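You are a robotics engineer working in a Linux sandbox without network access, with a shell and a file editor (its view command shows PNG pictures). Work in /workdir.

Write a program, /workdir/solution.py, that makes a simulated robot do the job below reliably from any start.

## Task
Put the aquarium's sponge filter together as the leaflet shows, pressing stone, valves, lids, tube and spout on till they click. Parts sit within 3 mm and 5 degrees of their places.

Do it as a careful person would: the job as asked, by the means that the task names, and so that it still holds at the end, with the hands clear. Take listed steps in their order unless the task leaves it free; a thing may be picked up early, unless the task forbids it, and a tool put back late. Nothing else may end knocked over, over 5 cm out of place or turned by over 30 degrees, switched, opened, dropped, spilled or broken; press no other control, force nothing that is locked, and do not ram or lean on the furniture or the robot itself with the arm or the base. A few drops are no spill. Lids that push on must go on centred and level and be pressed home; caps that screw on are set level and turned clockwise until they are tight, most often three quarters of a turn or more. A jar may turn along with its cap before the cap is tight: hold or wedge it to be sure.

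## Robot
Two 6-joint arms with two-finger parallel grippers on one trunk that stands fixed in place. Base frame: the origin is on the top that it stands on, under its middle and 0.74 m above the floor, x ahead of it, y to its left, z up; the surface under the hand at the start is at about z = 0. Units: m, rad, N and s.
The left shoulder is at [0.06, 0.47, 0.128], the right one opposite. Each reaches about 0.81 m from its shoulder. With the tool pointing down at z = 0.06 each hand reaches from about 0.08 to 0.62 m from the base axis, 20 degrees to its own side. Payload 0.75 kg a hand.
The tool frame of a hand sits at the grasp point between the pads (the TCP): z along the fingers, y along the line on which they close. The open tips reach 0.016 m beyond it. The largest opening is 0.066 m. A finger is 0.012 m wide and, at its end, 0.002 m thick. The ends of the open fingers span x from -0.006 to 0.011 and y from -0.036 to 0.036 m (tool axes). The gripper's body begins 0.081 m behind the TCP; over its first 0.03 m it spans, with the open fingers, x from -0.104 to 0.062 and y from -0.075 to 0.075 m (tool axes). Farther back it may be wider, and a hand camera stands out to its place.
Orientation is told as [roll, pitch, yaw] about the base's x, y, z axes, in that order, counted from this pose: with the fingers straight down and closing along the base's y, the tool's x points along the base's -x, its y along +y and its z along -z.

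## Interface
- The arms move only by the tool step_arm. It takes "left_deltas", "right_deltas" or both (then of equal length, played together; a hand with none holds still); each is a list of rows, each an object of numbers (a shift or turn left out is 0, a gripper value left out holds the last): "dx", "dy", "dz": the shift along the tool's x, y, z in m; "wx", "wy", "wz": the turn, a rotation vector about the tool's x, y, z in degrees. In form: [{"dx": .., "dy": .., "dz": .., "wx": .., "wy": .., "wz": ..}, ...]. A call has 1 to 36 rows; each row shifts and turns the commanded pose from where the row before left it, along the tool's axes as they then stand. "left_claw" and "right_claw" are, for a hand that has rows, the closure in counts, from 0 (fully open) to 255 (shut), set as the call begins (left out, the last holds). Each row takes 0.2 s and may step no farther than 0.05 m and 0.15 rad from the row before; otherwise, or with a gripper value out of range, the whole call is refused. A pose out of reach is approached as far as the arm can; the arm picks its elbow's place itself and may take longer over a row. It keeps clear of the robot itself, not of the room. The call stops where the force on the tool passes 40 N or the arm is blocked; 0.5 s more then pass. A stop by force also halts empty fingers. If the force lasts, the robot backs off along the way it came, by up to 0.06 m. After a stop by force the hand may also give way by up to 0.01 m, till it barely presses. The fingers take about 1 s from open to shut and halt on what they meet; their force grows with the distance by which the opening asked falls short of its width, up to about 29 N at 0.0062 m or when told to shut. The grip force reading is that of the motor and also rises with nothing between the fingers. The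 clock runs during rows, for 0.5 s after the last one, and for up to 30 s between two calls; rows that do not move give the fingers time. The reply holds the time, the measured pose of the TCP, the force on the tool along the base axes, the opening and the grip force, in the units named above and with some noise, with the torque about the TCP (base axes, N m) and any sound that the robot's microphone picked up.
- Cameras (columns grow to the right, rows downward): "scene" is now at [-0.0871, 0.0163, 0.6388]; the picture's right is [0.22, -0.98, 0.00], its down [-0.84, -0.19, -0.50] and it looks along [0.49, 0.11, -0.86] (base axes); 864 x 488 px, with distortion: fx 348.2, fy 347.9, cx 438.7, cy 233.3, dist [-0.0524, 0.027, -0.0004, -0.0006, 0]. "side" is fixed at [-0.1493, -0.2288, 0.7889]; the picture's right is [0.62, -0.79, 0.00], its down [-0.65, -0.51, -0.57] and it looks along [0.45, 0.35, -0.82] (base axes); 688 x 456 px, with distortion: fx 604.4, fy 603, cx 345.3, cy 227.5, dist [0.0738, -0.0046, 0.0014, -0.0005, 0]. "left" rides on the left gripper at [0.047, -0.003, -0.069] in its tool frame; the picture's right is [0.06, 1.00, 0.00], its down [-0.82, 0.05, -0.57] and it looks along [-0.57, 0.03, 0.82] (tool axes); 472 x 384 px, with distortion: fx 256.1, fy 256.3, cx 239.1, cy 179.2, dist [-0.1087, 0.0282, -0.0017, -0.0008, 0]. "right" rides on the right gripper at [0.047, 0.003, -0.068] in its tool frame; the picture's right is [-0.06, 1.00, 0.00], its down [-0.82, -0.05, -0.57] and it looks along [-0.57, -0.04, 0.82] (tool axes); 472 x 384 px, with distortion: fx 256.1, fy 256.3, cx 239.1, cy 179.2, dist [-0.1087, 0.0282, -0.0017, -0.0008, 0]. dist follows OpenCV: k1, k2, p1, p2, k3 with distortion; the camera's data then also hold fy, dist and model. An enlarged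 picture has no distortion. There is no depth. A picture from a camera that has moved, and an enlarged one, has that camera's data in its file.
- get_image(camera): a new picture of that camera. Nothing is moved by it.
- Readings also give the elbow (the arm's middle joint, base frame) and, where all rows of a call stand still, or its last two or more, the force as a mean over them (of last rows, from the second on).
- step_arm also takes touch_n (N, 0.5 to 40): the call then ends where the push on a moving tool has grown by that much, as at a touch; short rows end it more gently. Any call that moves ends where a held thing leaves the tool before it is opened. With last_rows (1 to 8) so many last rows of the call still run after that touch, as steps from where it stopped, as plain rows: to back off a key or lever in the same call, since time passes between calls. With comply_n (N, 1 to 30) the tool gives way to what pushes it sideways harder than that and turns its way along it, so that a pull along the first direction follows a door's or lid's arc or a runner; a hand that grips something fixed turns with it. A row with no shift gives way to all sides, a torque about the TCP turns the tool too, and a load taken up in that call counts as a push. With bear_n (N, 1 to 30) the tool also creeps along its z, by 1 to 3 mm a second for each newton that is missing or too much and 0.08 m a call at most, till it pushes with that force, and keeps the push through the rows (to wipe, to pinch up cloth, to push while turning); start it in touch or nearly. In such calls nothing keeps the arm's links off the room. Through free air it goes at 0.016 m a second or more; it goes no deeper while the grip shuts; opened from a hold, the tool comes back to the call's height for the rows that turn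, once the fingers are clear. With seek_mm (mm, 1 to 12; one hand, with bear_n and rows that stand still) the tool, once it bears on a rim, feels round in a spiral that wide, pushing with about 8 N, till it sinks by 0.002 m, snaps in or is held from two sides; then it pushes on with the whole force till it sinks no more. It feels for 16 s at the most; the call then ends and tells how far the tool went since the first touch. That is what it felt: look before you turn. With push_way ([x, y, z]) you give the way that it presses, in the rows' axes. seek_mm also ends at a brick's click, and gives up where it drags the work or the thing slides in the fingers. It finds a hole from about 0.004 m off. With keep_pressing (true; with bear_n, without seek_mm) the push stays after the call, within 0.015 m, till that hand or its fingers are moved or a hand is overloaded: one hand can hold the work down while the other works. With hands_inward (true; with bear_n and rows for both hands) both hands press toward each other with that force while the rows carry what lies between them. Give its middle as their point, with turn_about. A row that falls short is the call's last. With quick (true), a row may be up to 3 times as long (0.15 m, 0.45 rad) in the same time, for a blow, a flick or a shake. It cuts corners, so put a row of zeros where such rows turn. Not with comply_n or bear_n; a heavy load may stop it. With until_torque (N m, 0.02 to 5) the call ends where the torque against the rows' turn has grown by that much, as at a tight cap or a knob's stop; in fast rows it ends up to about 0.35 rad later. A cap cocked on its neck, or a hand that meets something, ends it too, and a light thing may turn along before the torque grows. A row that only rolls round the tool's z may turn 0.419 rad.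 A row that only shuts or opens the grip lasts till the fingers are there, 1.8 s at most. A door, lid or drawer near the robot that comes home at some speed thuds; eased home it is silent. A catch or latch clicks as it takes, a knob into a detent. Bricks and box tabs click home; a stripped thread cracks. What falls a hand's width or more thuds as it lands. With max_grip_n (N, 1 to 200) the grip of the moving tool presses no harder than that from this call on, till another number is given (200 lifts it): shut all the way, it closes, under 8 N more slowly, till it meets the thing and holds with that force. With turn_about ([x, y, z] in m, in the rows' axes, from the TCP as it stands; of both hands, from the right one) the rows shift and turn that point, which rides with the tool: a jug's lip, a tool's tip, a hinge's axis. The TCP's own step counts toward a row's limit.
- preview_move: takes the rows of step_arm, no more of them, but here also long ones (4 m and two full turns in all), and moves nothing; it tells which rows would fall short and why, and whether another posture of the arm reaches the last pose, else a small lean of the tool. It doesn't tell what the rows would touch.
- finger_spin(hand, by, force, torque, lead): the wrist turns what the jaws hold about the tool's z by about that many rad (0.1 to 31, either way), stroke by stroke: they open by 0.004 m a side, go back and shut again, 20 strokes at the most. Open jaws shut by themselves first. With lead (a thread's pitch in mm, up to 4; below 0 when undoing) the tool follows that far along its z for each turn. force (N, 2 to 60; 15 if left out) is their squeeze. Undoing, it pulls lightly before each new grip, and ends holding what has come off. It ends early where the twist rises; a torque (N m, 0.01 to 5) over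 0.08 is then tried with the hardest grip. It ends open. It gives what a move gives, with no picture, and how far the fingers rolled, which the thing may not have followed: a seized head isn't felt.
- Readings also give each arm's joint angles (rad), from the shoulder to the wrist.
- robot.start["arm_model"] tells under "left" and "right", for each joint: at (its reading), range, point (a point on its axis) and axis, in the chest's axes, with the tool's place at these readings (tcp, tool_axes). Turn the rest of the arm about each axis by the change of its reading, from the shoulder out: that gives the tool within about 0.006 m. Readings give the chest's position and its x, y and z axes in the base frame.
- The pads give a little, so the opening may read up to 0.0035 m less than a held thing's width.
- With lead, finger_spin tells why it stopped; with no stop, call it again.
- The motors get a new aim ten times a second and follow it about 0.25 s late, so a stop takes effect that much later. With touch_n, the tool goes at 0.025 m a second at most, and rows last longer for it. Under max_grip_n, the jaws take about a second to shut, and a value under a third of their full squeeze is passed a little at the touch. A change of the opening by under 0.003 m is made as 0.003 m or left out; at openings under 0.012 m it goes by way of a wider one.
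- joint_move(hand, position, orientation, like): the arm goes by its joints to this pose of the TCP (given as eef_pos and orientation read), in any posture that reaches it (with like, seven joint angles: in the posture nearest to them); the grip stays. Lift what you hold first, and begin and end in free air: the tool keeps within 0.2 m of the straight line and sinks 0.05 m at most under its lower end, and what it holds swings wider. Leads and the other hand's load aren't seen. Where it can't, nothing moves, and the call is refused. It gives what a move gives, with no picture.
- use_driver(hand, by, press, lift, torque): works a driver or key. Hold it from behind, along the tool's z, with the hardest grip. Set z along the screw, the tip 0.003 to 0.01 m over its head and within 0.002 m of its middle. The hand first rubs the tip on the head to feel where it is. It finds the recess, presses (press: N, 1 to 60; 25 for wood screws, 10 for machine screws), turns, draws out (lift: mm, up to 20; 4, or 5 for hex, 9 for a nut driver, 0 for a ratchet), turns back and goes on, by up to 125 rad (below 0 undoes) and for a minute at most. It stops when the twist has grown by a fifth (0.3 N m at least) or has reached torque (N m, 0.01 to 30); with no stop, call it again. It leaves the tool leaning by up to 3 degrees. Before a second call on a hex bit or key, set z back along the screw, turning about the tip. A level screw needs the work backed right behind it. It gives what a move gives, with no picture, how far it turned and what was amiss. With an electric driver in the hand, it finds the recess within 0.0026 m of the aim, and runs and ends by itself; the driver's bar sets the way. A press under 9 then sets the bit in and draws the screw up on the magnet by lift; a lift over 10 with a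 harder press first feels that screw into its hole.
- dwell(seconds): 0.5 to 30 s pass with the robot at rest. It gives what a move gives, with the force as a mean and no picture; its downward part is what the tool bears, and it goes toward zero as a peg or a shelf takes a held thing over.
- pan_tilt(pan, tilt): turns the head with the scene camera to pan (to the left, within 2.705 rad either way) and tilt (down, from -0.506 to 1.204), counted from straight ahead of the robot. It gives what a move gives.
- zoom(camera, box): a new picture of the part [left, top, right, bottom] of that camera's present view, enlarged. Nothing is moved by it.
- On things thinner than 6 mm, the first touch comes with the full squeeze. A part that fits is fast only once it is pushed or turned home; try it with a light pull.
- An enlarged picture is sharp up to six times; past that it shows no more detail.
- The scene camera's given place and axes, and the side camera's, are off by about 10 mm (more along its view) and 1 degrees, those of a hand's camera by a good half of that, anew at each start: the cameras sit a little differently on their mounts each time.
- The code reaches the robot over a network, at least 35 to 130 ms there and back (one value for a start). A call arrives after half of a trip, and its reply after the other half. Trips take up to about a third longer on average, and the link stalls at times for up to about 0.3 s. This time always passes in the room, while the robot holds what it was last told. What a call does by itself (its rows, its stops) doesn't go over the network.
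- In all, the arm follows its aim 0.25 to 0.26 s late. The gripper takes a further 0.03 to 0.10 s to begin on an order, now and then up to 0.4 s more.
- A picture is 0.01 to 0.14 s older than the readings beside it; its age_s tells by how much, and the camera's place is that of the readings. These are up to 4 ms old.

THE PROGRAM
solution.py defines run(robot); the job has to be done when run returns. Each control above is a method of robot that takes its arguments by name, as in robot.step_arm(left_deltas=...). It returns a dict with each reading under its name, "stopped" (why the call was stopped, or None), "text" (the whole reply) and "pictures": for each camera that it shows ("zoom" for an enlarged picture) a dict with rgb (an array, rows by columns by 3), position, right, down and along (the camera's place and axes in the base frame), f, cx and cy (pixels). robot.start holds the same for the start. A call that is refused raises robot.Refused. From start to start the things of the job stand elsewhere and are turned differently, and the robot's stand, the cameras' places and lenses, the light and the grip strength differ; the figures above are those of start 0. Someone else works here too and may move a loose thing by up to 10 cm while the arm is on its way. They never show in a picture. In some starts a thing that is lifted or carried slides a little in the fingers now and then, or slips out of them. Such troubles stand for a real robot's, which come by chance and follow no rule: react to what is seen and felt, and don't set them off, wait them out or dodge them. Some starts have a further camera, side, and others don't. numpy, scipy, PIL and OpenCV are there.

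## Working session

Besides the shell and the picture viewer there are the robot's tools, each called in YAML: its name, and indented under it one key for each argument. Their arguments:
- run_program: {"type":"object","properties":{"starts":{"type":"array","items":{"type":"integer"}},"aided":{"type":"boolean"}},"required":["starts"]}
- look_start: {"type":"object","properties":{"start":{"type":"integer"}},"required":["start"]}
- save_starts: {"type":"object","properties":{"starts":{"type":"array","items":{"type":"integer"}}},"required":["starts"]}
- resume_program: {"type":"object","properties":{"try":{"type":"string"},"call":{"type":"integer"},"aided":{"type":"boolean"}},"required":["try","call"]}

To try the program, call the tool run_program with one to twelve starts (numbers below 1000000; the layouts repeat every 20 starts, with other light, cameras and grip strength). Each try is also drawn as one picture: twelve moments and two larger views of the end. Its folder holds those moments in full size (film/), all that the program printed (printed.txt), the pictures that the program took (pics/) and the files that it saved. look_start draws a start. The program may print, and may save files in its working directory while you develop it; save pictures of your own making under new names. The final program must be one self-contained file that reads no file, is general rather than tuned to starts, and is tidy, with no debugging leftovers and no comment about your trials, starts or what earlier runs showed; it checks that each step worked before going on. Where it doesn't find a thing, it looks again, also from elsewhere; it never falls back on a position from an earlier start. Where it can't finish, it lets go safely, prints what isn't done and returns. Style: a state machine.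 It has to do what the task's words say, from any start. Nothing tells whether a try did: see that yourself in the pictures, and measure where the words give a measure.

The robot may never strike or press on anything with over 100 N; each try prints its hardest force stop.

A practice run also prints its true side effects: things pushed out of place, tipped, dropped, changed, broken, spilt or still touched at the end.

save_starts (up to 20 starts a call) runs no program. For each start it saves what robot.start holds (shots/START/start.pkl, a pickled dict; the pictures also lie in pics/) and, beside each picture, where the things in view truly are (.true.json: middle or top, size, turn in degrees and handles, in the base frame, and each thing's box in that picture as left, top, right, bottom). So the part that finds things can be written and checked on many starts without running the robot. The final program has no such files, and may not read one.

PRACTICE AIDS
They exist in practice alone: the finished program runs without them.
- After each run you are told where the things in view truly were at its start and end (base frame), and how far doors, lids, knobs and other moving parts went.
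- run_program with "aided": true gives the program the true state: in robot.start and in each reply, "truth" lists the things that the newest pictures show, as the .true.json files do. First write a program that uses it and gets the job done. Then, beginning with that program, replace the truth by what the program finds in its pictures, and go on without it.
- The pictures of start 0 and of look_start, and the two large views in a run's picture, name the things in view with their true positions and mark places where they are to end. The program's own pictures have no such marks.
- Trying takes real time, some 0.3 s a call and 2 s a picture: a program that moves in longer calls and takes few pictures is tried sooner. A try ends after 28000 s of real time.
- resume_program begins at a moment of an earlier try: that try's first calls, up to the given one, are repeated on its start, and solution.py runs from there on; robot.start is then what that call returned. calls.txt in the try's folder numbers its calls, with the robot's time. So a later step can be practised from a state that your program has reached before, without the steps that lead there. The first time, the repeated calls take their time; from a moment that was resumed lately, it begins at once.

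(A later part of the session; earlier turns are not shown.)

```bash
cd /workdir && cat src/40_chart.py src/50_arm.py src/55_hand.py src/60_terrain.py
```

```text
# ---------------------------------------------------------------------------
# The chart: one Kalman filter over the things' poses and the cameras' errors
# ---------------------------------------------------------------------------

class Chart:
    def __init__(self):
        self.covariance = np.zeros((0, 0))
        self.members = []
        self.things = []

    def enrol(self, member, spread):
        member.slot = slice(len(self.covariance), len(self.covariance) + 6)
        self.members.append(member)
        self.covariance = block_diag(self.covariance, spread)

    def forget(self, member, spread, keep=0.0):
        """Blend what is known of the member's six numbers into a fresh spread."""
        self.covariance[member.slot] *= keep
        self.covariance[:, member.slot] *= keep
        self.loosen(member, (1 - keep ** 2) * spread)

    def loosen(self, member, spread):
        self.covariance[member.slot, member.slot] += spread

    def columns(self, member, block):
        out = np.zeros((6, len(self.covariance)))
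        out[:, member.slot] = block
        return out

    def blockers(self, thing, picture):
        """The other solids that stand near the line of sight to the thing."""
        found = picture.source.own_blockers()
        aim = thing.middle - picture.eye
        for other in self.things:
            if other is not thing and other.known:
                toward = other.middle - picture.eye
                apart = np.arccos(np.clip(unit(aim) @ unit(toward), -1, 1))
                spans = thing.kind.extent / np.linalg.norm(aim) + other.kind.extent / np.linalg.norm(toward)
                if apart < 1.2 * spans:
                    joined = other.root is thing.root
                    found.append((other.kind.shape, other.pose, (-0.3 if joined else 0.5) * MM))
        return found

    def expectation(self, thing, picture):
        """How the errors move the thing in the picture, and the covariance that this gives."""
        origin = thing.pose[:3, 3]
        moves = thing.sensitivity(origin) - picture.source.sensitivity(origin)
        sight = thing.middle - picture.eye
        noise = scatter(0.12, 0.12 * MM / thing.kind.extent / DEG)
        noise[:3, :3] += np.outer(sight, sight) * 0.003 ** 2
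        return moves, moves @ self.covariance @ moves.T + noise

    def match(self, thing, pictures):
        """The best fit of the thing near where the chart has it. The pictures share one viewpoint."""
        for picture in pictures:
            picture.pose = picture.source.camera
        picture, shape, prior = pictures[0], thing.kind.shape, thing.pose
        spread = self.expectation(thing, picture)[1]
        blockers = self.blockers(thing, picture)
        sight = thing.middle - picture.eye
        along, sideways = unit(sight), np.array(across(unit(sight)))
        at_middle = (lever(thing.middle - prior[:3, 3]) @ spread @ lever(thing.middle - prior[:3, 3]).T)[:3, :3]
        reach = 3 * np.sqrt(np.linalg.eigvalsh(sideways @ at_middle @ sideways.T)[-1])
        depth = np.sqrt(along @ at_middle @ along)
        depths = (0, -1.4 * depth, 1.4 * depth) if depth > 0.02 * np.linalg.norm(sight) else (0,)
        spin = np.sqrt(prior[:3, 2] @ spread[3:, 3:] @ prior[:3, 2])
        pitch = min(2.5 * MM / thing.kind.radius, thing.kind.period / 3)
        turns = int(min(2 * spin, thing.kind.period / 2) / pitch) if pitch else 0
        trials = [frame(shift * along) @ prior @ upright((0, 0, 0), index * pitch)
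                  for shift in depths for index in range(-turns, turns + 1)]
        guesses = [prior] + slide(shape, trials, picture, blockers, reach + 2 * MM, min(2 * len(trials), 5))
        rough = [refine(shape, guess, prior, spread, pictures, blockers, (1.6, 1.0, 0.5)) for guess in guesses]
        best = max(rough, key=lambda fit: fit.merit)
        return refine(shape, best.pose, prior, spread, pictures, blockers, (0.4, 0.25, 0.2))

    def absorb(self, thing, picture, fit):
        moves, spread = self.expectation(thing, picture)
        gain = np.linalg.solve(spread, moves @ self.covariance).T
        correction = gain @ twist_between(thing.pose, fit.pose)
        self.covariance -= gain @ (spread - fit.covariance) @ gain.T
        self.covariance = (self.covariance + self.covariance.T) / 2
        for member in self.members:
            member.correct(correction[member.slot])

    def observe(self, thing, pictures, slack=None):
        """Find the thing in the pictures and learn from it; if need be, with so much more slack."""
        fit = self.match(thing, pictures)
        if slack is not None and (fit.support < 0.6 or fit.surprise > 20):
            before = self.covariance.copy()
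            self.loosen(thing, slack)
            wider = self.match(thing, pictures)
            if wider.credible and wider.merit > fit.merit + 0.04:
                fit = wider
            else:
                self.covariance = before
        if fit.credible:
            self.absorb(thing, pictures[0], fit)
        return fit.credible


class Drift:
    """An unknown small twist between a reading and the truth."""

    def __init__(self, chart, spread):
        self.twist, self.spread = np.zeros(6), spread
        chart.enrol(self, spread)

    def correct(self, twist):
        self.twist = self.twist + twist


class Thing:
    """A thing that lies loose (no carrier), sits in a hand or sits on the foot."""

    def __init__(self, chart, kind):
        self.chart, self.kind = chart, kind
        self.carrier, self.relative = None, np.eye(4)
        self.known = False
        chart.enrol(self, scatter(1, 1))
        chart.things.append(self)

    def put(self, pose, spread, carrier=None):
        """Set the pose anew; pose and spread are told in the carrier's frame."""
        self.carrier, self.relative, self.known = carrier, pose, True
        self.chart.forget(self, spread)

    def correct(self, twist):
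        self.relative = nudged(self.relative, twist)

    @property
    def pose(self):
        return self.carrier.pose @ self.relative if self.carrier else self.relative

    @property
    def root(self):
        return self.carrier or self

    @property
    def middle(self):
        return carry(self.pose, self.kind.middle)

    @property
    def corners(self):
        return carry(self.pose, self.kind.corners)

    def sensitivity(self, point):
        """How the chart's errors move a frame that is fixed to the thing at this point."""
        own = lever(point - self.pose[:3, 3])
        if not self.carrier:
            return self.chart.columns(self, own)
        return self.chart.columns(self, own @ both(self.carrier.pose[:3, :3])) + self.carrier.sensitivity(point)


# ---------------------------------------------------------------------------
# The arm: kinematics and moves that allow for the joints' friction
# ---------------------------------------------------------------------------

class Kinematics:
    JOINTS = [0, 1, 3, 4, 5, 6]

    def __init__(self, start, side):
        model, chest = start["arm_model"][side], np.array(start["chest position"])
        self.home = np.array(model["at"])[self.JOINTS]
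        self.limits = np.array(model["range"])[self.JOINTS]
        self.pivots = np.array(model["point"])[self.JOINTS] + chest
        self.axes = unit(np.array(model["axis"])[self.JOINTS])
        tool_axes = Rotation.from_matrix(np.array(model["tool_axes"]).T).as_matrix()
        self.tool = frame(np.array(model["tcp"]) + chest, tool_axes)
        self.span = np.linalg.norm(self.pivots[[2, 4]] - self.pivots[[1, 2]], axis=1).sum()

    def forward(self, joints):
        """The tool's pose and its Jacobian."""
        chain, axes, pivots = np.eye(4), [], []
        for axis, pivot, angle in zip(self.axes, self.pivots, joints - self.home):
            axes.append(chain[:3, :3] @ axis)
            pivots.append(carry(chain, pivot))
            chain = chain @ swung(np.eye(4), turn(axis * angle), pivot)
        pose = chain @ self.tool
        return pose, np.vstack([np.cross(axes, pose[:3, 3] - pivots).T, np.array(axes).T])

    def solve(self, pose, near):
        """Joint angles for the pose, or None where it is out of reach."""
        joints = np.array(near, float)
        for _ in range(40):
            now, jacobian = self.forward(joints)
            error = twist_between(now, pose)
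            if np.abs(error).max() < 1e-6:
                return joints
            step = np.linalg.solve(jacobian.T @ jacobian + 1e-7 * np.eye(6), jacobian.T @ error)
            joints += step * min(1.0, 0.4 / np.abs(step).max())
        return None

    def posture(self, pose, stretch=0.98):
        """Elbow-up joint angles for the pose, clear of the joints' limits; or None."""
        wrist = carry(pose @ inverse(self.tool), self.pivots[4]) - self.pivots[1]
        if not 0.17 < np.linalg.norm(wrist) < stretch * self.span:
            return None
        guess = np.array([np.arctan2(wrist[1], wrist[0]) * self.axes[0, 2], 0.0, 1.5, 0.0, 1.5, 0.0])
        guess[5] = turn_vector(self.forward(guess)[0][:3, :3].T @ pose[:3, :3])[2] * (self.axes[5] @ self.tool[:3, 2])
        joints = self.solve(pose, guess)
        if joints is None:
            return None
        joints[5] = wrap(joints[5])
        inside = (joints > self.limits[:, 0] + 0.05) & (joints < self.limits[:, 1] - 0.05)
        return joints if inside.all() and abs(joints[3]) < 1.2 and joints[4] > 0.25 else None


class Arm:
    """One arm, in the coordinates of its readings."""

    FRICTION = np.array([3.6, 8.5, 7.0, 2.0, 2.3, 4.0]) * 1e-3   # by how much each joint lags, rad
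    WIDEST = 0.066

    def __init__(self, robot, side):
        self.robot, self.side = robot, side
        self.kinematics = Kinematics(robot.start, side)
        self.lead = np.zeros(6)
        self.sounds = []
        self.note(robot.start)

    def note(self, reply):
        """Take over the readings of a reply."""
        side = self.side
        axes = Rotation.from_euler("xyz", reply[side + "_orientation"]).as_matrix() @ TOOL_DOWN
        self.reading = frame(reply[side + "_eef_pos"], axes)
        told = np.array(reply[side + "_joint angles"])[Kinematics.JOINTS]
        solved = self.kinematics.solve(self.reading, told)
        self.joints = solved if solved is not None and np.abs(solved - told).max() < 0.02 else told
        self.gap = reply[side + "_finger_gap"]
        self.force = np.array(reply[side + "_ft_force"])
        self.stopped = reply["stopped"]
        self.reply = reply

    def call(self, rows, gap=None, **options):
        options[self.side + "_deltas"] = rows
        if gap is not None:
            options[self.side + "_claw"] = int(round(255 * np.clip(1 - gap / self.WIDEST, 0, 1)))
        self.note(self.robot.step_arm(**options))

    def rows(self, start, end):
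        """Rows from one set of commanded joint angles to the next."""
        step = inverse(self.kinematics.forward(start)[0]) @ self.kinematics.forward(end)[0]
        shift, swing = step[:3, 3], turn_vector(step[:3, :3])
        if np.linalg.norm(shift) > 0.049 or np.linalg.norm(swing) > 0.148:
            return self.rows(start, (start + end) / 2) + self.rows((start + end) / 2, end)
        return [dict(zip(("dx", "dy", "dz", "wx", "wy", "wz"), map(float, np.r_[shift, swing / DEG])))]

    def line(self, start, end, stride):
        """Joint angles along a straight path between two sets of joint angles."""
        def unrolled(joints):
            return self.kinematics.forward(np.r_[joints[:5], 0.0])[0]

        first = unrolled(start)
        twist = twist_between(first, unrolled(end))
        swing = abs(end[5] - start[5]) + np.linalg.norm(twist[3:])
        count = int(max(1, np.ceil(np.linalg.norm(twist[:3]) / stride), np.ceil(swing / 0.135)))
        path = []
        for share in np.arange(1, count) / count:
            blend = start + share * (end - start)
            joints = self.kinematics.solve(nudged(first, share * twist), np.r_[blend[:5], 0.0])
            usable = joints is not None and np.abs(joints[:5] - blend[:5]).max() < 0.8
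            path.append(np.r_[joints[:5], joints[5] + blend[5]] if usable else blend)
        return path + [end]

    def follow(self, path, rest=1, **options):
        """Move through the joint angles, leading each joint by its friction. False if stopped."""
        path = list(path)
        while path:
            lead, before, rows = self.lead, self.joints, []
            while path and len(rows) < 28:
                joints = path.pop(0)
                change = joints - before
                ahead = lead + np.clip(np.abs(change) / 6e-4, 0, 1) * (np.sign(change) * self.FRICTION - lead)
                rows += self.rows(before + lead, joints + ahead)
                lead, before = ahead, joints
            self.call(rows + [{}] * rest, **options)
            self.lead = np.clip(before + lead - self.joints, -self.FRICTION, self.FRICTION)
            if self.stopped:
                return False
        return True

    def trim(self, goal, point, give):
        """Work a point of the tool onto the goal, moving as few of the sticky joints as will do.

        `give` tells the errors that are good enough, in the goal's twist at that point.
        """
        weights = 1 / np.asarray(give)
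        for _ in range(10):
            now, jacobian = self.kinematics.forward(self.joints)
            error = weights * twist_between(now @ frame(point), goal @ frame(point))
            if np.linalg.norm(error[:2]) < 1 and np.abs(error[2:]).max() < 1:
                return True
            jacobian = weights[:, None] * (lever(now[:3, :3] @ point) @ jacobian)
            options = []
            for chosen in itertools.islice(itertools.product((False, True), repeat=6), 1, None):
                change, chosen = np.zeros(6), np.array(chosen)
                used = jacobian[:, chosen]
                change[chosen] = np.linalg.solve(used.T @ used + 1e2 * np.eye(chosen.sum()), used.T @ error)
                jolt = chosen * np.where(change * self.lead < 0, 1.4e-3, 0.8e-3)
                cost = np.sum((jacobian @ change - error) ** 2) + np.sum((jacobian * jolt) ** 2)
                options.append((cost, change))
            change = min(options, key=lambda option: option[0])[1]
            if not self.follow([self.joints + change / 2, self.joints + change]):
                break
        return False


# ---------------------------------------------------------------------------
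# The cameras, and the hands in the chart's coordinates
# ---------------------------------------------------------------------------

class Lens:
    """Takes enlarged pictures of given points with one of the robot's cameras."""

    def __init__(self, robot, name):
        self.robot, self.name = robot, name
        data = robot.start["pictures"][name]
        self.size = np.array(data["rgb"].shape[1::-1])
        self.focal, self.centre = data["f"], np.array([data["cx"], data["cy"]])
        self.bulge = data.get("dist", (0.0, 0.0))[:2]

    def frame_up(self, camera, points, margin):
        """The box of the camera's view that holds the points, with a margin in metres."""
        local = carry(inverse(camera), points)
        depth = np.maximum(local[:, 2:], 0.02)
        flat = np.clip(local[:, :2] / depth, -1.3, 1.3)
        square = (flat ** 2).sum(axis=1, keepdims=True)
        pixels = self.centre + self.focal * flat * (1 + self.bulge[0] * square + self.bulge[1] * square ** 2)
        low = np.clip((pixels - self.focal * margin / depth).min(axis=0), 0, self.size)
        high = np.clip((pixels + self.focal * margin / depth).max(axis=0), 0, self.size)
        half = self.size * max(((high - low) / self.size).max(), 1 / 6) / 2
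        middle = np.clip((low + high) / 2, half, self.size - half)
        return np.r_[middle - half, middle + half]

    def shoot(self, box, source):
        reply = self.robot.zoom(camera=self.name, box=[int(round(edge)) for edge in box])
        return Picture(reply["pictures"]["zoom"], source)


class Hand(Arm):
    """An arm with its camera. Its true pose is its reading plus two drifts: one that holds
    everywhere (turning with the waist) and one that belongs to the present posture."""

    def __init__(self, robot, side, chart):
        super().__init__(robot, side)
        self.chart, self.lens = chart, Lens(robot, side)
        self.given_mount = inverse(self.reading) @ Picture(robot.start["pictures"][side]).pose
        self.mount = self.given_mount
        self.steady, self.local = Drift(chart, scatter(6, 4)), Drift(chart, scatter(2.2, 0.8))
        self.last_look = self.reading

    def waist_axes(self, pose):
        outward = pose[:3, 3] - self.kinematics.pivots[0]
        return both(turn(np.arctan2(outward[1], outward[0]) * UP))

    def drift(self, reading):
        return self.waist_axes(reading) @ (self.steady.twist + self.local.twist)

    @property
    def pose(self):
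        return nudged(self.reading, self.drift(self.reading))

    @property
    def camera(self):
        return self.pose @ self.mount

    def reading_for(self, pose):
        return nudged(pose, -self.drift(nudged(pose, -self.drift(pose))))

    def sensitivity(self, point):
        block = lever(point - self.pose[:3, 3]) @ self.waist_axes(self.reading)
        return self.chart.columns(self.steady, block) + self.chart.columns(self.local, block)

    def own_blockers(self):
        return [(finger_shape(self.gap), self.pose, 0.8 * MM)]

    def calibrate(self):
        """Find how the camera really sits on the hand, from the open fingers' edges."""
        fingers = finger_shape(self.gap)
        fingers.hulls = []
        picture = self.lens.shoot(self.lens.frame_up(self.given_mount, fingers.points, 10 * MM), self)
        picture.pose = self.given_mount
        trials = [frame(picture.eye * (1 - scale)) for scale in (0.86, 0.93, 1.0, 1.07, 1.14)]
        fits = [refine(fingers, guess, np.eye(4), scatter(5, 0.5), [picture], (), (2, 1.5, 1, 0.7, 0.5, 0.3, 0.2))
                for guess in slide(fingers, trials, picture, (), 18 * MM, 5)]
        best = max(fits, key=lambda fit: fit.merit, default=None)
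        if best is None or best.support < 0.7:
            return False
        self.mount = inverse(best.pose) @ self.given_mount
        return True

    def look(self, points, margin):
        """An enlarged picture of the points."""
        picture = self.lens.shoot(self.lens.frame_up(self.camera, points, margin), self)
        self.reading = picture.pose @ inverse(self.given_mount)
        change = twist_between(self.last_look, self.reading)
        distance = np.linalg.norm(change / [0.2, 0.2, 0.2, 0.25, 0.25, 2.5])
        keep = np.exp(-distance ** 2 / 2)
        self.chart.forget(self.local, self.local.spread, keep)
        self.local.twist = keep * self.local.twist
        self.last_look = self.reading
        picture.pose = self.camera
        return picture

    def posture(self, pose, stretch=0.98):
        return self.kinematics.posture(self.reading_for(pose), stretch)

    def leaning_posture(self, pose, pivot):
        """Joint angles for the pose, leant about the pivot as far as the reach demands."""
        outward = unit((pivot - self.kinematics.pivots[0]) * (1, 1, 0))
        for lean in np.arange(0, 42, 3) * DEG:
            joints = self.posture(swung(pose, turn(lean * np.cross(outward, UP)), pivot), 0.985)
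            if joints is not None:
                return joints
        return None

    def move(self, pose, stride=0.03, **options):
        """Go straight to a pose nearby, keeping the posture."""
        joints = self.kinematics.solve(self.reading_for(pose), self.joints)
        return joints is not None and self.follow(self.line(self.joints, joints, stride), **options)

    def settle(self, pose, point=(0, 0, 0), sideways=0.6, upward=1.2):
        """Bring a point of the tool to its place in the pose, within so many millimetres."""
        give = np.r_[np.array([sideways, sideways, upward]) * MM, np.array([0.7, 0.7, 1.0]) * DEG]
        return self.trim(self.reading_for(pose), np.asarray(point, float), give)


# ---------------------------------------------------------------------------
# Room for the hand
# ---------------------------------------------------------------------------

def gripper_points(gap):
    """Points on the lower side of the fingers, the camera and the body (tool frame)."""
    def sheet(xs, ys, z, pitch):
        grids = [np.linspace(low, high, int((high - low) / pitch) + 2) for low, high in (xs, ys)]
        return [(x, y, z) for x, y in itertools.product(*grids)]

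    points, half = [], gap / MM / 2
    levels = np.arange(16, -81, -6)
    outline = [np.interp(-levels, (-16, 8, 40, 65), sizes) for sizes in
               ((-2, -10, -22, -24), (10, 14, 22, 26), (0, 2, 4, 4), (2, 13, 30, 42))]
    for z, back, front, inner, outer in zip(levels, *outline):
        finger = np.array(sheet((back, front), (half + inner, half + outer), z, 8))
        points += [*finger, *finger * (1, -1, 1)]
    points += sheet((28, 68), (-24, 24), -55, 8) + sheet((-104, 62), (-75, 75), -81, 8)
    for z in range(-95, -140, -14):
        points += [point for point in sheet((-104, 68), (-75, 75), z, 8)
                   if point[0] in (-104, 68) or abs(point[1]) == 75]
    return np.array(points) * MM


class Terrain:
    """A map of how high things stand on the table."""

    CELL = 2 * MM
    ORIGIN = np.array([-0.15, -0.75])
    CELLS = (750, 450)
    MARGINS = np.array([0, 2, 4, 6, 10, 14, 20, 28]) * MM

    def __init__(self, things):
        self.heights = np.zeros(self.CELLS, np.float32)
        ring = np.array([(np.cos(angle), np.sin(angle), 0) for angle in np.arange(12) * np.pi / 6])
        lumps = [0.055 * ring + 0.03 * UP, 0.03 * ring + 0.6 * UP]   # the robot's own mast
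        lumps += [carry(thing.pose, lump) for thing in things for lump in thing.kind.shape.lumps]
        for lump in sorted(lumps, key=lambda lump: lump[:, 2].max()):
            cv2.fillConvexPoly(self.heights, cv2.convexHull(self.cells(lump)), float(lump[:, 2].max()))
        self._grown = {}

    def cells(self, points):
        cells = np.round((np.asarray(points)[..., :2] - self.ORIGIN) / self.CELL).astype(np.int32)
        return np.clip(cells, 0, np.array(self.CELLS[::-1], np.int32) - 1)

    def height(self, points, margin):
        """The highest top within the margin of each point."""
        size = 2 * int(round(margin / self.CELL)) + 1
        if size not in self._grown:
            self._grown[size] = cv2.dilate(self.heights, cv2.getStructuringElement(cv2.MORPH_ELLIPSE, (size, size)))
        cells = self.cells(points)
        return self._grown[size][cells[..., 1], cells[..., 0]]

    def clearance(self, points):
        """How far the points keep from everything, on their way straight down to where they are."""
        clear = -self.CELL
        for margin in self.MARGINS:
            tops = self.height(points, margin)
            if (points[:, 2] < tops + np.where(tops > 0, margin / 2, 0)).any():
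                break
            clear = margin
        return clear

    def lift_needed(self, points, margin):
        """By how much the points have to rise to pass over everything by the margin."""
        return (self.height(points, margin) + margin - points[..., 2]).max()
```

```bash
cd /workdir && cat dev/build.py dev/logw.py dev/io_.py dev/e8.py dev/mont.py dev/shapefit.py; ls runs/008_start20/pics; cat shots/0/pics/*scene.true.json | head -c 3000; ls shots/0 shots/0/pics
```

```text
import glob,sys,os
"build.py [upto] [extra files]: concatenates src into solution.py"
upto=sys.argv[1]; s=''
for f in sorted(glob.glob('/workdir/src/*.py')):
    if os.path.basename(f)[:2]<=upto: s+=open(f).read()
for f in sys.argv[2:]: s+='\n\n'+open(f).read()
open('/workdir/solution.py','w').write(s)
import pickle, time
np.set_printoptions(precision=2,suppress=True,linewidth=170)
class Log:
    def __init__(s,robot):
        s.r=robot; s.start=robot.start; s.log=[('start',{},s.slim(robot.start))]; s.Refused=robot.Refused; s.truth=robot.start.get('truth')
    def slim(s,r):
        r=dict(r)
        if 'pictures' in r: r['pictures']={c:{k:v for k,v in p.items() if k!='rgb'} for c,p in r['pictures'].items()}
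        return r
    def __getattr__(s,n):
        def f(**k):
            r=getattr(s.r,n)(**k); s.log.append((n,k,s.slim(r))); s.truth=r.get('truth'); return r
        return f
    def mark(s,name,**k): s.log.append((name,k,{}))
    def save(s): pickle.dump(s.log,open('log.pkl','wb'))
def run(robot):
    robot=Log(robot)
    try: main(robot)
    finally: robot.save()
import json,cv2,numpy as np,glob,pickle,os,sys
np.set_printoptions(precision=3,suppress=True,linewidth=170)
def lib(upto='99'):
    g={}
    for f in sorted(glob.glob('/workdir/src/*.py')):
        if os.path.basename(f)[:2]<=upto: exec(compile(open(f).read(),f,'exec'),g)
    return g
def loadpic(path):
    d=json.load(open(path[:-4]+'.json')); d={k:(np.array(v) if isinstance(v,list) else v) for k,v in d.items()}
    d['rgb']=cv2.imread(path)[:,:,::-1].copy(); return d
def rundir(n): return glob.glob(f'/workdir/runs/{int(n):03d}_*')[0]
def loadlog(n):
    "log entries with their pictures attached, in order"
    d=rundir(n); L=pickle.load(open(d+'/log.pkl','rb'))
    files=[f for f in sorted(glob.glob(d+'/pics/*.png'),key=lambda f:int(os.path.basename(f).split('_')[0])) if not os.path.basename(f).startswith('000')]
    i=0
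    for n_,k,r in L[1:]:
        for c,p in r.get('pictures',{}).items():
            p['file']=files[i]; i+=1
    return L
def rundir(n):
    if isinstance(n,str) and '_' in n: a,b=n.split('_'); return f'/workdir/runs/{int(a):03d}_start{b}'
    return glob.glob(f'/workdir/runs/{int(n):03d}_*')[0]
def ori(yaw,pitch=0): return turn(yaw*DEG*UP)@turn([0,-pitch*DEG,0])@TOOL_DOWN
def jfor(a,T):
    k=a.kinematics; d=T[:3,3]-k.pivots[0]; h=np.arctan2(d[1],d[0]); sg=k.axes[0][2]
    q=np.array([h*sg,0,1.5,0,1.5,0]); P=k.forward(q)[0]
    q[5]=wrap(yaw_of(T@frame(axes=TOOL_DOWN))-yaw_of(P@frame(axes=TOOL_DOWN)))*np.sign(k.axes[5][2])
    q=k.solve(T,q)
    if q is None: return None
    q[5]=wrap(q[5]); return q if k.allows(q) else None
def main(robot):
    L=Arm(robot,'left'); R=Arm(robot,'right')
    R.go(jfor(R,frame((0.33,-0.52,0.28),ori(0))),0.045)
    L.go(jfor(L,frame((0.26,0.66,0.28),ori(35))),0.045)
    robot.pan_tilt(pan=0.3,tilt=1.0)
    full=Picture(robot.get_image(camera='scene')['pictures']['scene'])
    def zoom(points):
        px=full.project(np.array(points))[0]; lo=np.maximum(px.min(0),0); hi=np.minimum(px.max(0),full.size)
        robot.zoom(camera='scene',box=[int(lo[0]),int(lo[1]),int(hi[0]),int(hi[1])])
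    for y in(0.36,0.12,-0.12):
        zoom([(x,y+dy,z) for x in(0.14,0.42) for dy in(-0.13,0.13) for z in(0,0.05)])
    zoom([(x,y,z) for x in(0.1,0.46) for y in(-0.3,0.55) for z in(0,0.05)])
    lf=[t for t in robot.start['truth'] if 'leaflet' in t['name']][0]
    P=upright(lf['centre'],lf['yaw']*DEG)
    robot.pan_tilt(pan=float(np.arctan2(lf['centre'][1],lf['centre'][0])),tilt=0.7)
    full=Picture(robot.get_image(camera='scene')['pictures']['scene'])
    zoom(carry(P,[(-0.21,-0.095,-0.133),(0.21,-0.095,-0.133),(-0.21,0,0.133),(0.21,0,0.133)]))
import sys,cv2,numpy as np,os
def mont(files,cols,w,out='/tmp/m.png',label=True):
    ims=[]
    for f in files:
        im=cv2.imread(f) if isinstance(f,str) else f
        h=int(round(im.shape[0]*w/im.shape[1])); im=cv2.resize(im,(w,h),interpolation=cv2.INTER_AREA if w<im.shape[1] else cv2.INTER_CUBIC)
        if label and isinstance(f,str): cv2.putText(im,os.path.basename(f)[:-4],(3,14),0,0.45,(0,255,255),1)
        ims.append(im)
    H=max(i.shape[0] for i in ims)
    ims=[np.pad(i,((0,H-i.shape[0]),(0,0),(0,0))) for i in ims]
    while len(ims)%cols: ims.append(np.zeros_like(ims[0]))
    cv2.imwrite(out,np.vstack([np.hstack(ims[i:i+cols]) for i in range(0,len(ims),cols)]))
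if __name__=='__main__': mont(sys.argv[3:],int(sys.argv[1]),int(sys.argv[2]))
from io_ import *
g=lib('39'); globals().update(g)
def draw(pic,items,blockers=(),zoom=1,gamma=0.7):
    im=(255*(pic.rgb[:,:,::-1]/255.)**gamma).astype(np.uint8)
    if zoom!=1: im=cv2.resize(im,None,fx=zoom,fy=zoom,interpolation=cv2.INTER_CUBIC)
    for shape,pose in items:
        s=EdgeSamples(shape,pose,pic,blockers)
        if len(s)<4: continue
        w=np.maximum(0.25*MM,0.8/s.scale)
        o,st=s.peaks(3*np.median(w)); seen,cr=match_edges(o,st,np.zeros(len(s)),w)
        for p,c in zip(s.pixels,cr):
            cv2.circle(im,tuple(np.round(((p+0.5)*zoom-0.5)*16).astype(int)),14,(0,255,255) if c>0.3 else (255,0,255),-1,cv2.LINE_AA,4)
    return im
def bundle(make,par,sig,views,widths=(1.5,1.2,1,0.7,0.5,0.4,0.3,0.25,0.2,0.2),verbose=True):
    """views: list of dict(pose,prior,spread,pics,blockers)"""
    names=[k for k in par if sig.get(k,0)>0]; p0=dict(par); par=dict(par)
    for width in widths:
        if not hasattr(views[0]['pics'][0],'extra'): sh=make(**par); alt=[make(**{**par,k:par[k]+1e-4}) for k in names]
        n=len(names); N=n+6*len(views); blocks=[]
        for vi,v in enumerate(views):
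            for pic in v['pics']:
                if hasattr(pic,'extra'):
                    sh=make(**par,**pic.extra); alt=[make(**{**par,k:par[k]+1e-4},**pic.extra) for k in names]
                s=EdgeSamples(sh,v['pose'],pic,v.get('blockers',()))
                if len(s)<4: continue
                eye=carry(inverse(v['pose']),pic.eye); P=sh.outline(eye)[0]
                J=np.zeros((len(s),N))
                for j,a in enumerate(alt):
                    Q=a.outline(eye)[0]
                    if len(Q)==len(P): J[:,j]=((((Q-P)[s.kept]/1e-4)@v['pose'][:3,:3].T)*s.push).sum(1)
                J[:,n+6*vi:n+6*vi+6]=s.jacobian
                w=np.maximum(width*MM,0.8/s.scale)
                blocks.append((J,*s.peaks(3*np.median(w)),w,np.full(len(s),vi)))
        J,O,S,W,V=[np.concatenate(b) for b in zip(*blocks)]
        Pm=np.zeros((N,N)); mv=np.zeros(N)
        for j,k in enumerate(names): Pm[j,j]=1/sig[k]**2; mv[j]=par[k]-p0[k]
        for vi,v in enumerate(views):
            sl=slice(n+6*vi,n+6*vi+6); Pm[sl,sl]=np.linalg.inv(v['spread']); mv[sl]=twist_between(v['prior'],v['pose'])
        step=np.zeros(N)
        for _ in range(6):
            seen,cr=match_edges(O,S,J@step,W); w=J.T*(cr/(2*W)**2); I=w@J+Pm
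            step=np.linalg.solve(I,w@seen-Pm@mv)
        for j,k in enumerate(names): par[k]+=step[j]
        for vi,v in enumerate(views): v['pose']=nudged(v['pose'],step[n+6*vi:n+6*vi+6]); v['support']=cr[V==vi].mean() if (V==vi).any() else 0
    sd=np.sqrt(np.diag(np.linalg.inv(I)))
    if verbose:
        print('  '.join(f'{k}={par[k]:.2f}±{sd[j]:.2f}' for j,k in enumerate(names)))
        print('support',np.round([v['support'] for v in views],2))
    return par
def diagcov(t,r): return np.diag(np.r_[np.ones(3)*t*MM,np.ones(3)*r*DEG]**2)
def locate(sh,prior,pics,blockers=(),reach=0.03,t=10,r=4,n=6):
    c=[]
    for sc in(0.94,0.97,1,1.03,1.06):
        p=prior.copy(); p[:3,3]=pics[0].eye+(p[:3,3]-pics[0].eye)*sc; c.append(p)
    fits=[refine(sh,p,prior,diagcov(t,r),pics,blockers,widths=(2,1.5,1.2,0.8,0.5,0.3)) for p in slide(sh,c,pics[0],blockers,reach,n,1.5*MM)]
    return max(fits,key=lambda f:f.merit)

def undist(d):
    K=np.array([[d['f'],0,d['cx']],[0,d['fy'],d['cy']],[0,0,1]]); K2=K.copy(); K2[1,1]=d['f']
    e=dict(d); e['rgb']=cv2.undistort(d['rgb'],K,np.array(d['dist']),None,K2); return e
def toolpose(r,h): return frame(r[h+'_eef_pos'],Rotation.from_euler('xyz',r[h+'_orientation']).as_matrix()@TOOL_DOWN)
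000_left.json
000_left.png
000_right.json
000_right.png
000_scene.json
000_scene.png
000_side.json
000_side.png
005_scene.json
005_scene.png
006_zoom.json
006_zoom.png
007_zoom.json
007_zoom.png
008_zoom.json
008_zoom.png
009_zoom.json
009_zoom.png
011_scene.json
011_scene.png
012_zoom.json
012_zoom.png
{"time_s": 0.0, "things": [{"name": "weighted filter foot", "centre": [0.22, 0.1, 0.019], "size": [0.18, 0.09, 0.038], "yaw": -10.0, "tilt": 0, "foot_top_z": [0.0, 0.038], "box": [387, 214, 462, 303]}, {"name": "ceramic block", "centre": [0.374, 0.174, 0.018], "size": [0.039, 0.039, 0.036], "yaw": 22.0, "tilt": 0, "foot_top_z": [0.0, 0.036], "box": [400, 175, 419, 199]}, {"name": "black coarse sponge", "centre": [0.362, 0.347, 0.037], "size": [0.052, 0.052, 0.065], "yaw": -90.0, "tilt": 0, "foot_top_z": [0.004, 0.069], "box": [317, 154, 348, 191]}, {"name": "ceramic block", "centre": [0.306, -0.028, 0.022], "size": [0.039, 0.039, 0.036], "yaw": -86.0, "tilt": 0, "foot_top_z": [0.004, 0.04], "box": [485, 215, 507, 240]}, {"name": "blue fine sponge", "centre": [0.366, -0.075, 0.037], "size": [0.052, 0.052, 0.065], "yaw": -86.0, "tilt": 0, "foot_top_z": [0.004, 0.069], "box": [508, 185, 540, 223]}, {"name": "strainer lid", "centre": [0.312, 0.413, 0.052], "size": [0.052, 0.052, 0.095], "yaw": -90.0, "tilt": 0, "foot_top_z": [0.004, 0.099], "box": [282, 164, 313, 204]}, {"name": "strainer lid", "centre": [0.32, -0.144, 0.052], "size": [0.052, 0.052, 0.095], "yaw": -86.0, "tilt": 0, "foot_top_z": [0.004, 0.099], "box": [538, 208, 569, 248]}, {"name": "air stone", "centre": [0.24, 0.417, 0.019], "size": [0.014, 0.014, 0.03], "yaw": -90.0, "tilt": 0, "foot_top_z": [0.004, 0.034], "box": [277, 209, 289, 222]}, {"name": "lift tube", "centre": [0.242, -0.05, 0.074], "size": [0.024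, 0.024, 0.14], "yaw": -86.0, "tilt": 0, "foot_top_z": [0.004, 0.144], "box": [496, 217, 523, 266]}, {"name": "outlet spout", "centre": [0.239, -0.131, 0.028], "size": [0.03, 0.047, 0.048], "yaw": -86.0, "tilt": 0, "foot_top_z": [0.004, 0.052], "box": [535, 253, 554, 276]}, {"name": "air valve", "centre": [0.237, 0.355, 0.021], "size": [0.013, 0.018, 0.034], "yaw": -90.0, "tilt": 0, "foot_top_z": [0.004, 0.038], "box": [305, 215, 315, 227]}, {"name": "check valve", "centre": [0.24, 0.293, 0.023], "size": [0.013, 0.013, 0.037], "yaw": -90.0, "tilt": 0, "foot_top_z": [0.004, 0.041], "box": [332, 220, 343, 233]}, {"name": "rinsing tray", "centre": [0.305, -0.086, 0.011], "size": [0.2, 0.2, 0.022], "yaw": -86.0, "tilt": 0, "foot_top_z": [0.0, 0.022], "box": [471, 193, 575, 289]}, {"name": "filter leaflet", "centre": [0.635, 0.16, 0.133], "size": [0.42, 0.193, 0.265], "yaw": -93.0, "tilt": 0, "foot_top_z": [0.0, 0.265], "box": [352, -13, 550, 157]}, {"name": "small parts tray", "centre": [0.3, 0.355, 0.006], "size": [0.2, 0.2, 0.012], "yaw": -90.0, "tilt": 0, "foot_top_z": [0.0, 0.012], "box": [261, 161, 378, 249]}]}shots/0:
pics
start.pkl

shots/0/pics:
000_left.json
000_left.png
000_left.true.json
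000_right.json
000_right.png
000_right.true.json
000_scene.json
000_scene.png
000_scene.true.json
000_side.json
000_side.png
000_side.true.json
```

View /workdir/start0/pics/000_side.png

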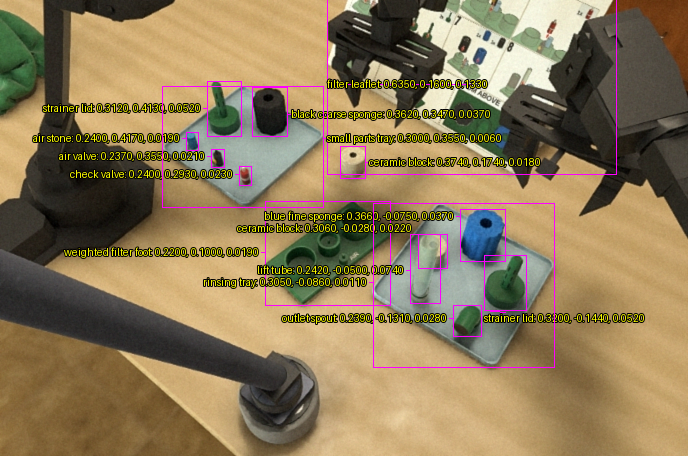

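```bash
cd /workdir && python3 dev/mont.py 2 700 runs/008_start20/pics/012_zoom.png runs/008_start20/pics/006_zoom.png runs/008_start20/pics/007_zoom.png runs/008_start20/pics/008_zoom.png; python3 - <<'E'
import sys; sys.path.insert(0,'dev')
from io_ import *
for s in range(20):
    t=json.load(open(f'shots/{s}/pics/000_scene.true.json'))['things']
    d={}
    for f in glob.glob(f'shots/{s}/pics/*.true.json'):
        for x in json.load(open(f))['things']: d[(x['name'],tuple(x['centre']))]=x
    print(s,' '.join(f"{k[0].split()[0][:3]+k[0].split()[-1][:2]}({k[1][0]*1000:.0f},{k[1][1]*1000:.0f}"+(f",{v['yaw']:.0f})" if 'foot' in k[0] or 'spout' in k[0] or 'air valve' in k[0] or 'tray' in k[0] else ')') for k,v in sorted(d.items()) if any(w in k[0] for w in('foot','tray','tube','ceramic','spout','air valve'))))
E
```

```text
0 airva(237,355,-90) cerbl(306,-28) cerbl(374,174) liftu(242,-50) outsp(239,-131,-86) rintr(305,-86,-86) smatr(300,355,-90) weifo(220,100,-10)
1 airva(237,405,-90) cerbl(305,8) cerbl(399,185) liftu(240,-9) outsp(231,-89,-91) rintr(300,-50,-91) smatr(300,405,-90) weifo(250,181,-133)
2 airva(187,305,-90) cerbl(261,-90) cerbl(363,67) liftu(196,-108) outsp(187,-188,-90) rintr(256,-148,-90) smatr(250,305,-90) weifo(187,67,-78)
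3 airva(220,305,-94) cerbl(284,243) cerbl(305,-87) liftu(240,-105) outsp(231,-185,-90) rintr(300,-145,-90) smatr(283,301,-94) weifo(264,83,-41)
4 airva(230,347,-90) cerbl(309,-25) cerbl(413,123) liftu(244,-44) outsp(237,-124,-89) rintr(305,-83,-89) smatr(293,347,-90) weifo(259,134,100)
5 airva(237,355,-90) cerbl(305,-37) cerbl(400,175) liftu(240,-55) outsp(231,-135,-90) rintr(300,-95,-90) smatr(300,355,-90) weifo(260,132,52)
6 airva(187,255,-90) cerbl(255,197) cerbl(265,-109) liftu(199,-124) outsp(186,-203,-93) rintr(256,-167,-93) smatr(250,255,-90) weifo(202,64,16)
7 airva(221,346,-87) cerbl(307,-2) cerbl(365,173) liftu(241,-19) outsp(231,-99,-91) rintr(301,-60,-91) smatr(284,349,-87) weifo(221,133,-162)
8 airva(234,347,-93) cerbl(309,-26) cerbl(366,220) liftu(243,-41) outsp(230,-120,-93) rintr(301,-84,-93) smatr(297,345,-93) weifo(293,105,-1)
9 airva(225,355,-95) cerbl(311,-28) cerbl(412,143) liftu(246,-45) outsp(236,-125,-91) rintr(305,-86,-91) smatr(287,349,-95) weifo(223,124,41)
10 airva(235,298,-96) cerbl(305,-87) cerbl(378,78) liftu(240,-105) outsp(231,-185,-90) rintr(300,-145,-90) smatr(298,291,-96) weifo(260,61,88)
11 airva(228,351,-90) cerbl(295,292) cerbl(305,-37) liftu(240,-55) outsp(231,-135,-90) rintr(300,-95,-90) smatr(291,351,-90) weifo(242,105,-158)
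12 airva(187,305,-90) cerbl(255,-87) cerbl(350,78) liftu(190,-105) outsp(181,-185,-90) rintr(250,-145,-90) smatr(250,305,-90) weifo(170,60,-4)
13 airva(219,357,-99) cerbl(305,-37) cerbl(392,138) liftu(240,-55) outsp(231,-135,-90) rintr(300,-95,-90) smatr(281,347,-99) weifo(247,132,-152)
14 airva(237,355,-90) cerbl(305,-37) cerbl(366,190) liftu(240,-55) outsp(231,-135,-90) rintr(300,-95,-90) smatr(300,355,-90) weifo(319,85,174)
15 airva(237,355,-90) cerbl(305,-37) cerbl(305,297) liftu(240,-55) outsp(231,-135,-90) rintr(300,-95,-90) smatr(300,355,-90) weifo(342,100,13)
16 airva(222,352,-92) cerbl(289,292) cerbl(307,-43) liftu(242,-60) outsp(232,-140,-91) rintr(301,-101,-91) smatr(285,350,-92) weifo(191,172,-178)
17 airva(215,346,-94) cerbl(308,-32) cerbl(405,164) liftu(242,-47) outsp(228,-126,-93) rintr(299,-90,-93) smatr(278,342,-94) weifo(239,102,-19)
18 airva(237,355,-90) cerbl(312,-21) cerbl(428,180) liftu(246,-36) outsp(234,-116,-93) rintr(304,-79,-93) smatr(300,355,-90) weifo(278,122,6)
19 airva(237,305,-90) cerbl(305,-87) cerbl(418,102) liftu(240,-105) outsp(231,-185,-90) rintr(300,-145,-90) smatr(300,305,-90) weifo(323,81,-91)
```

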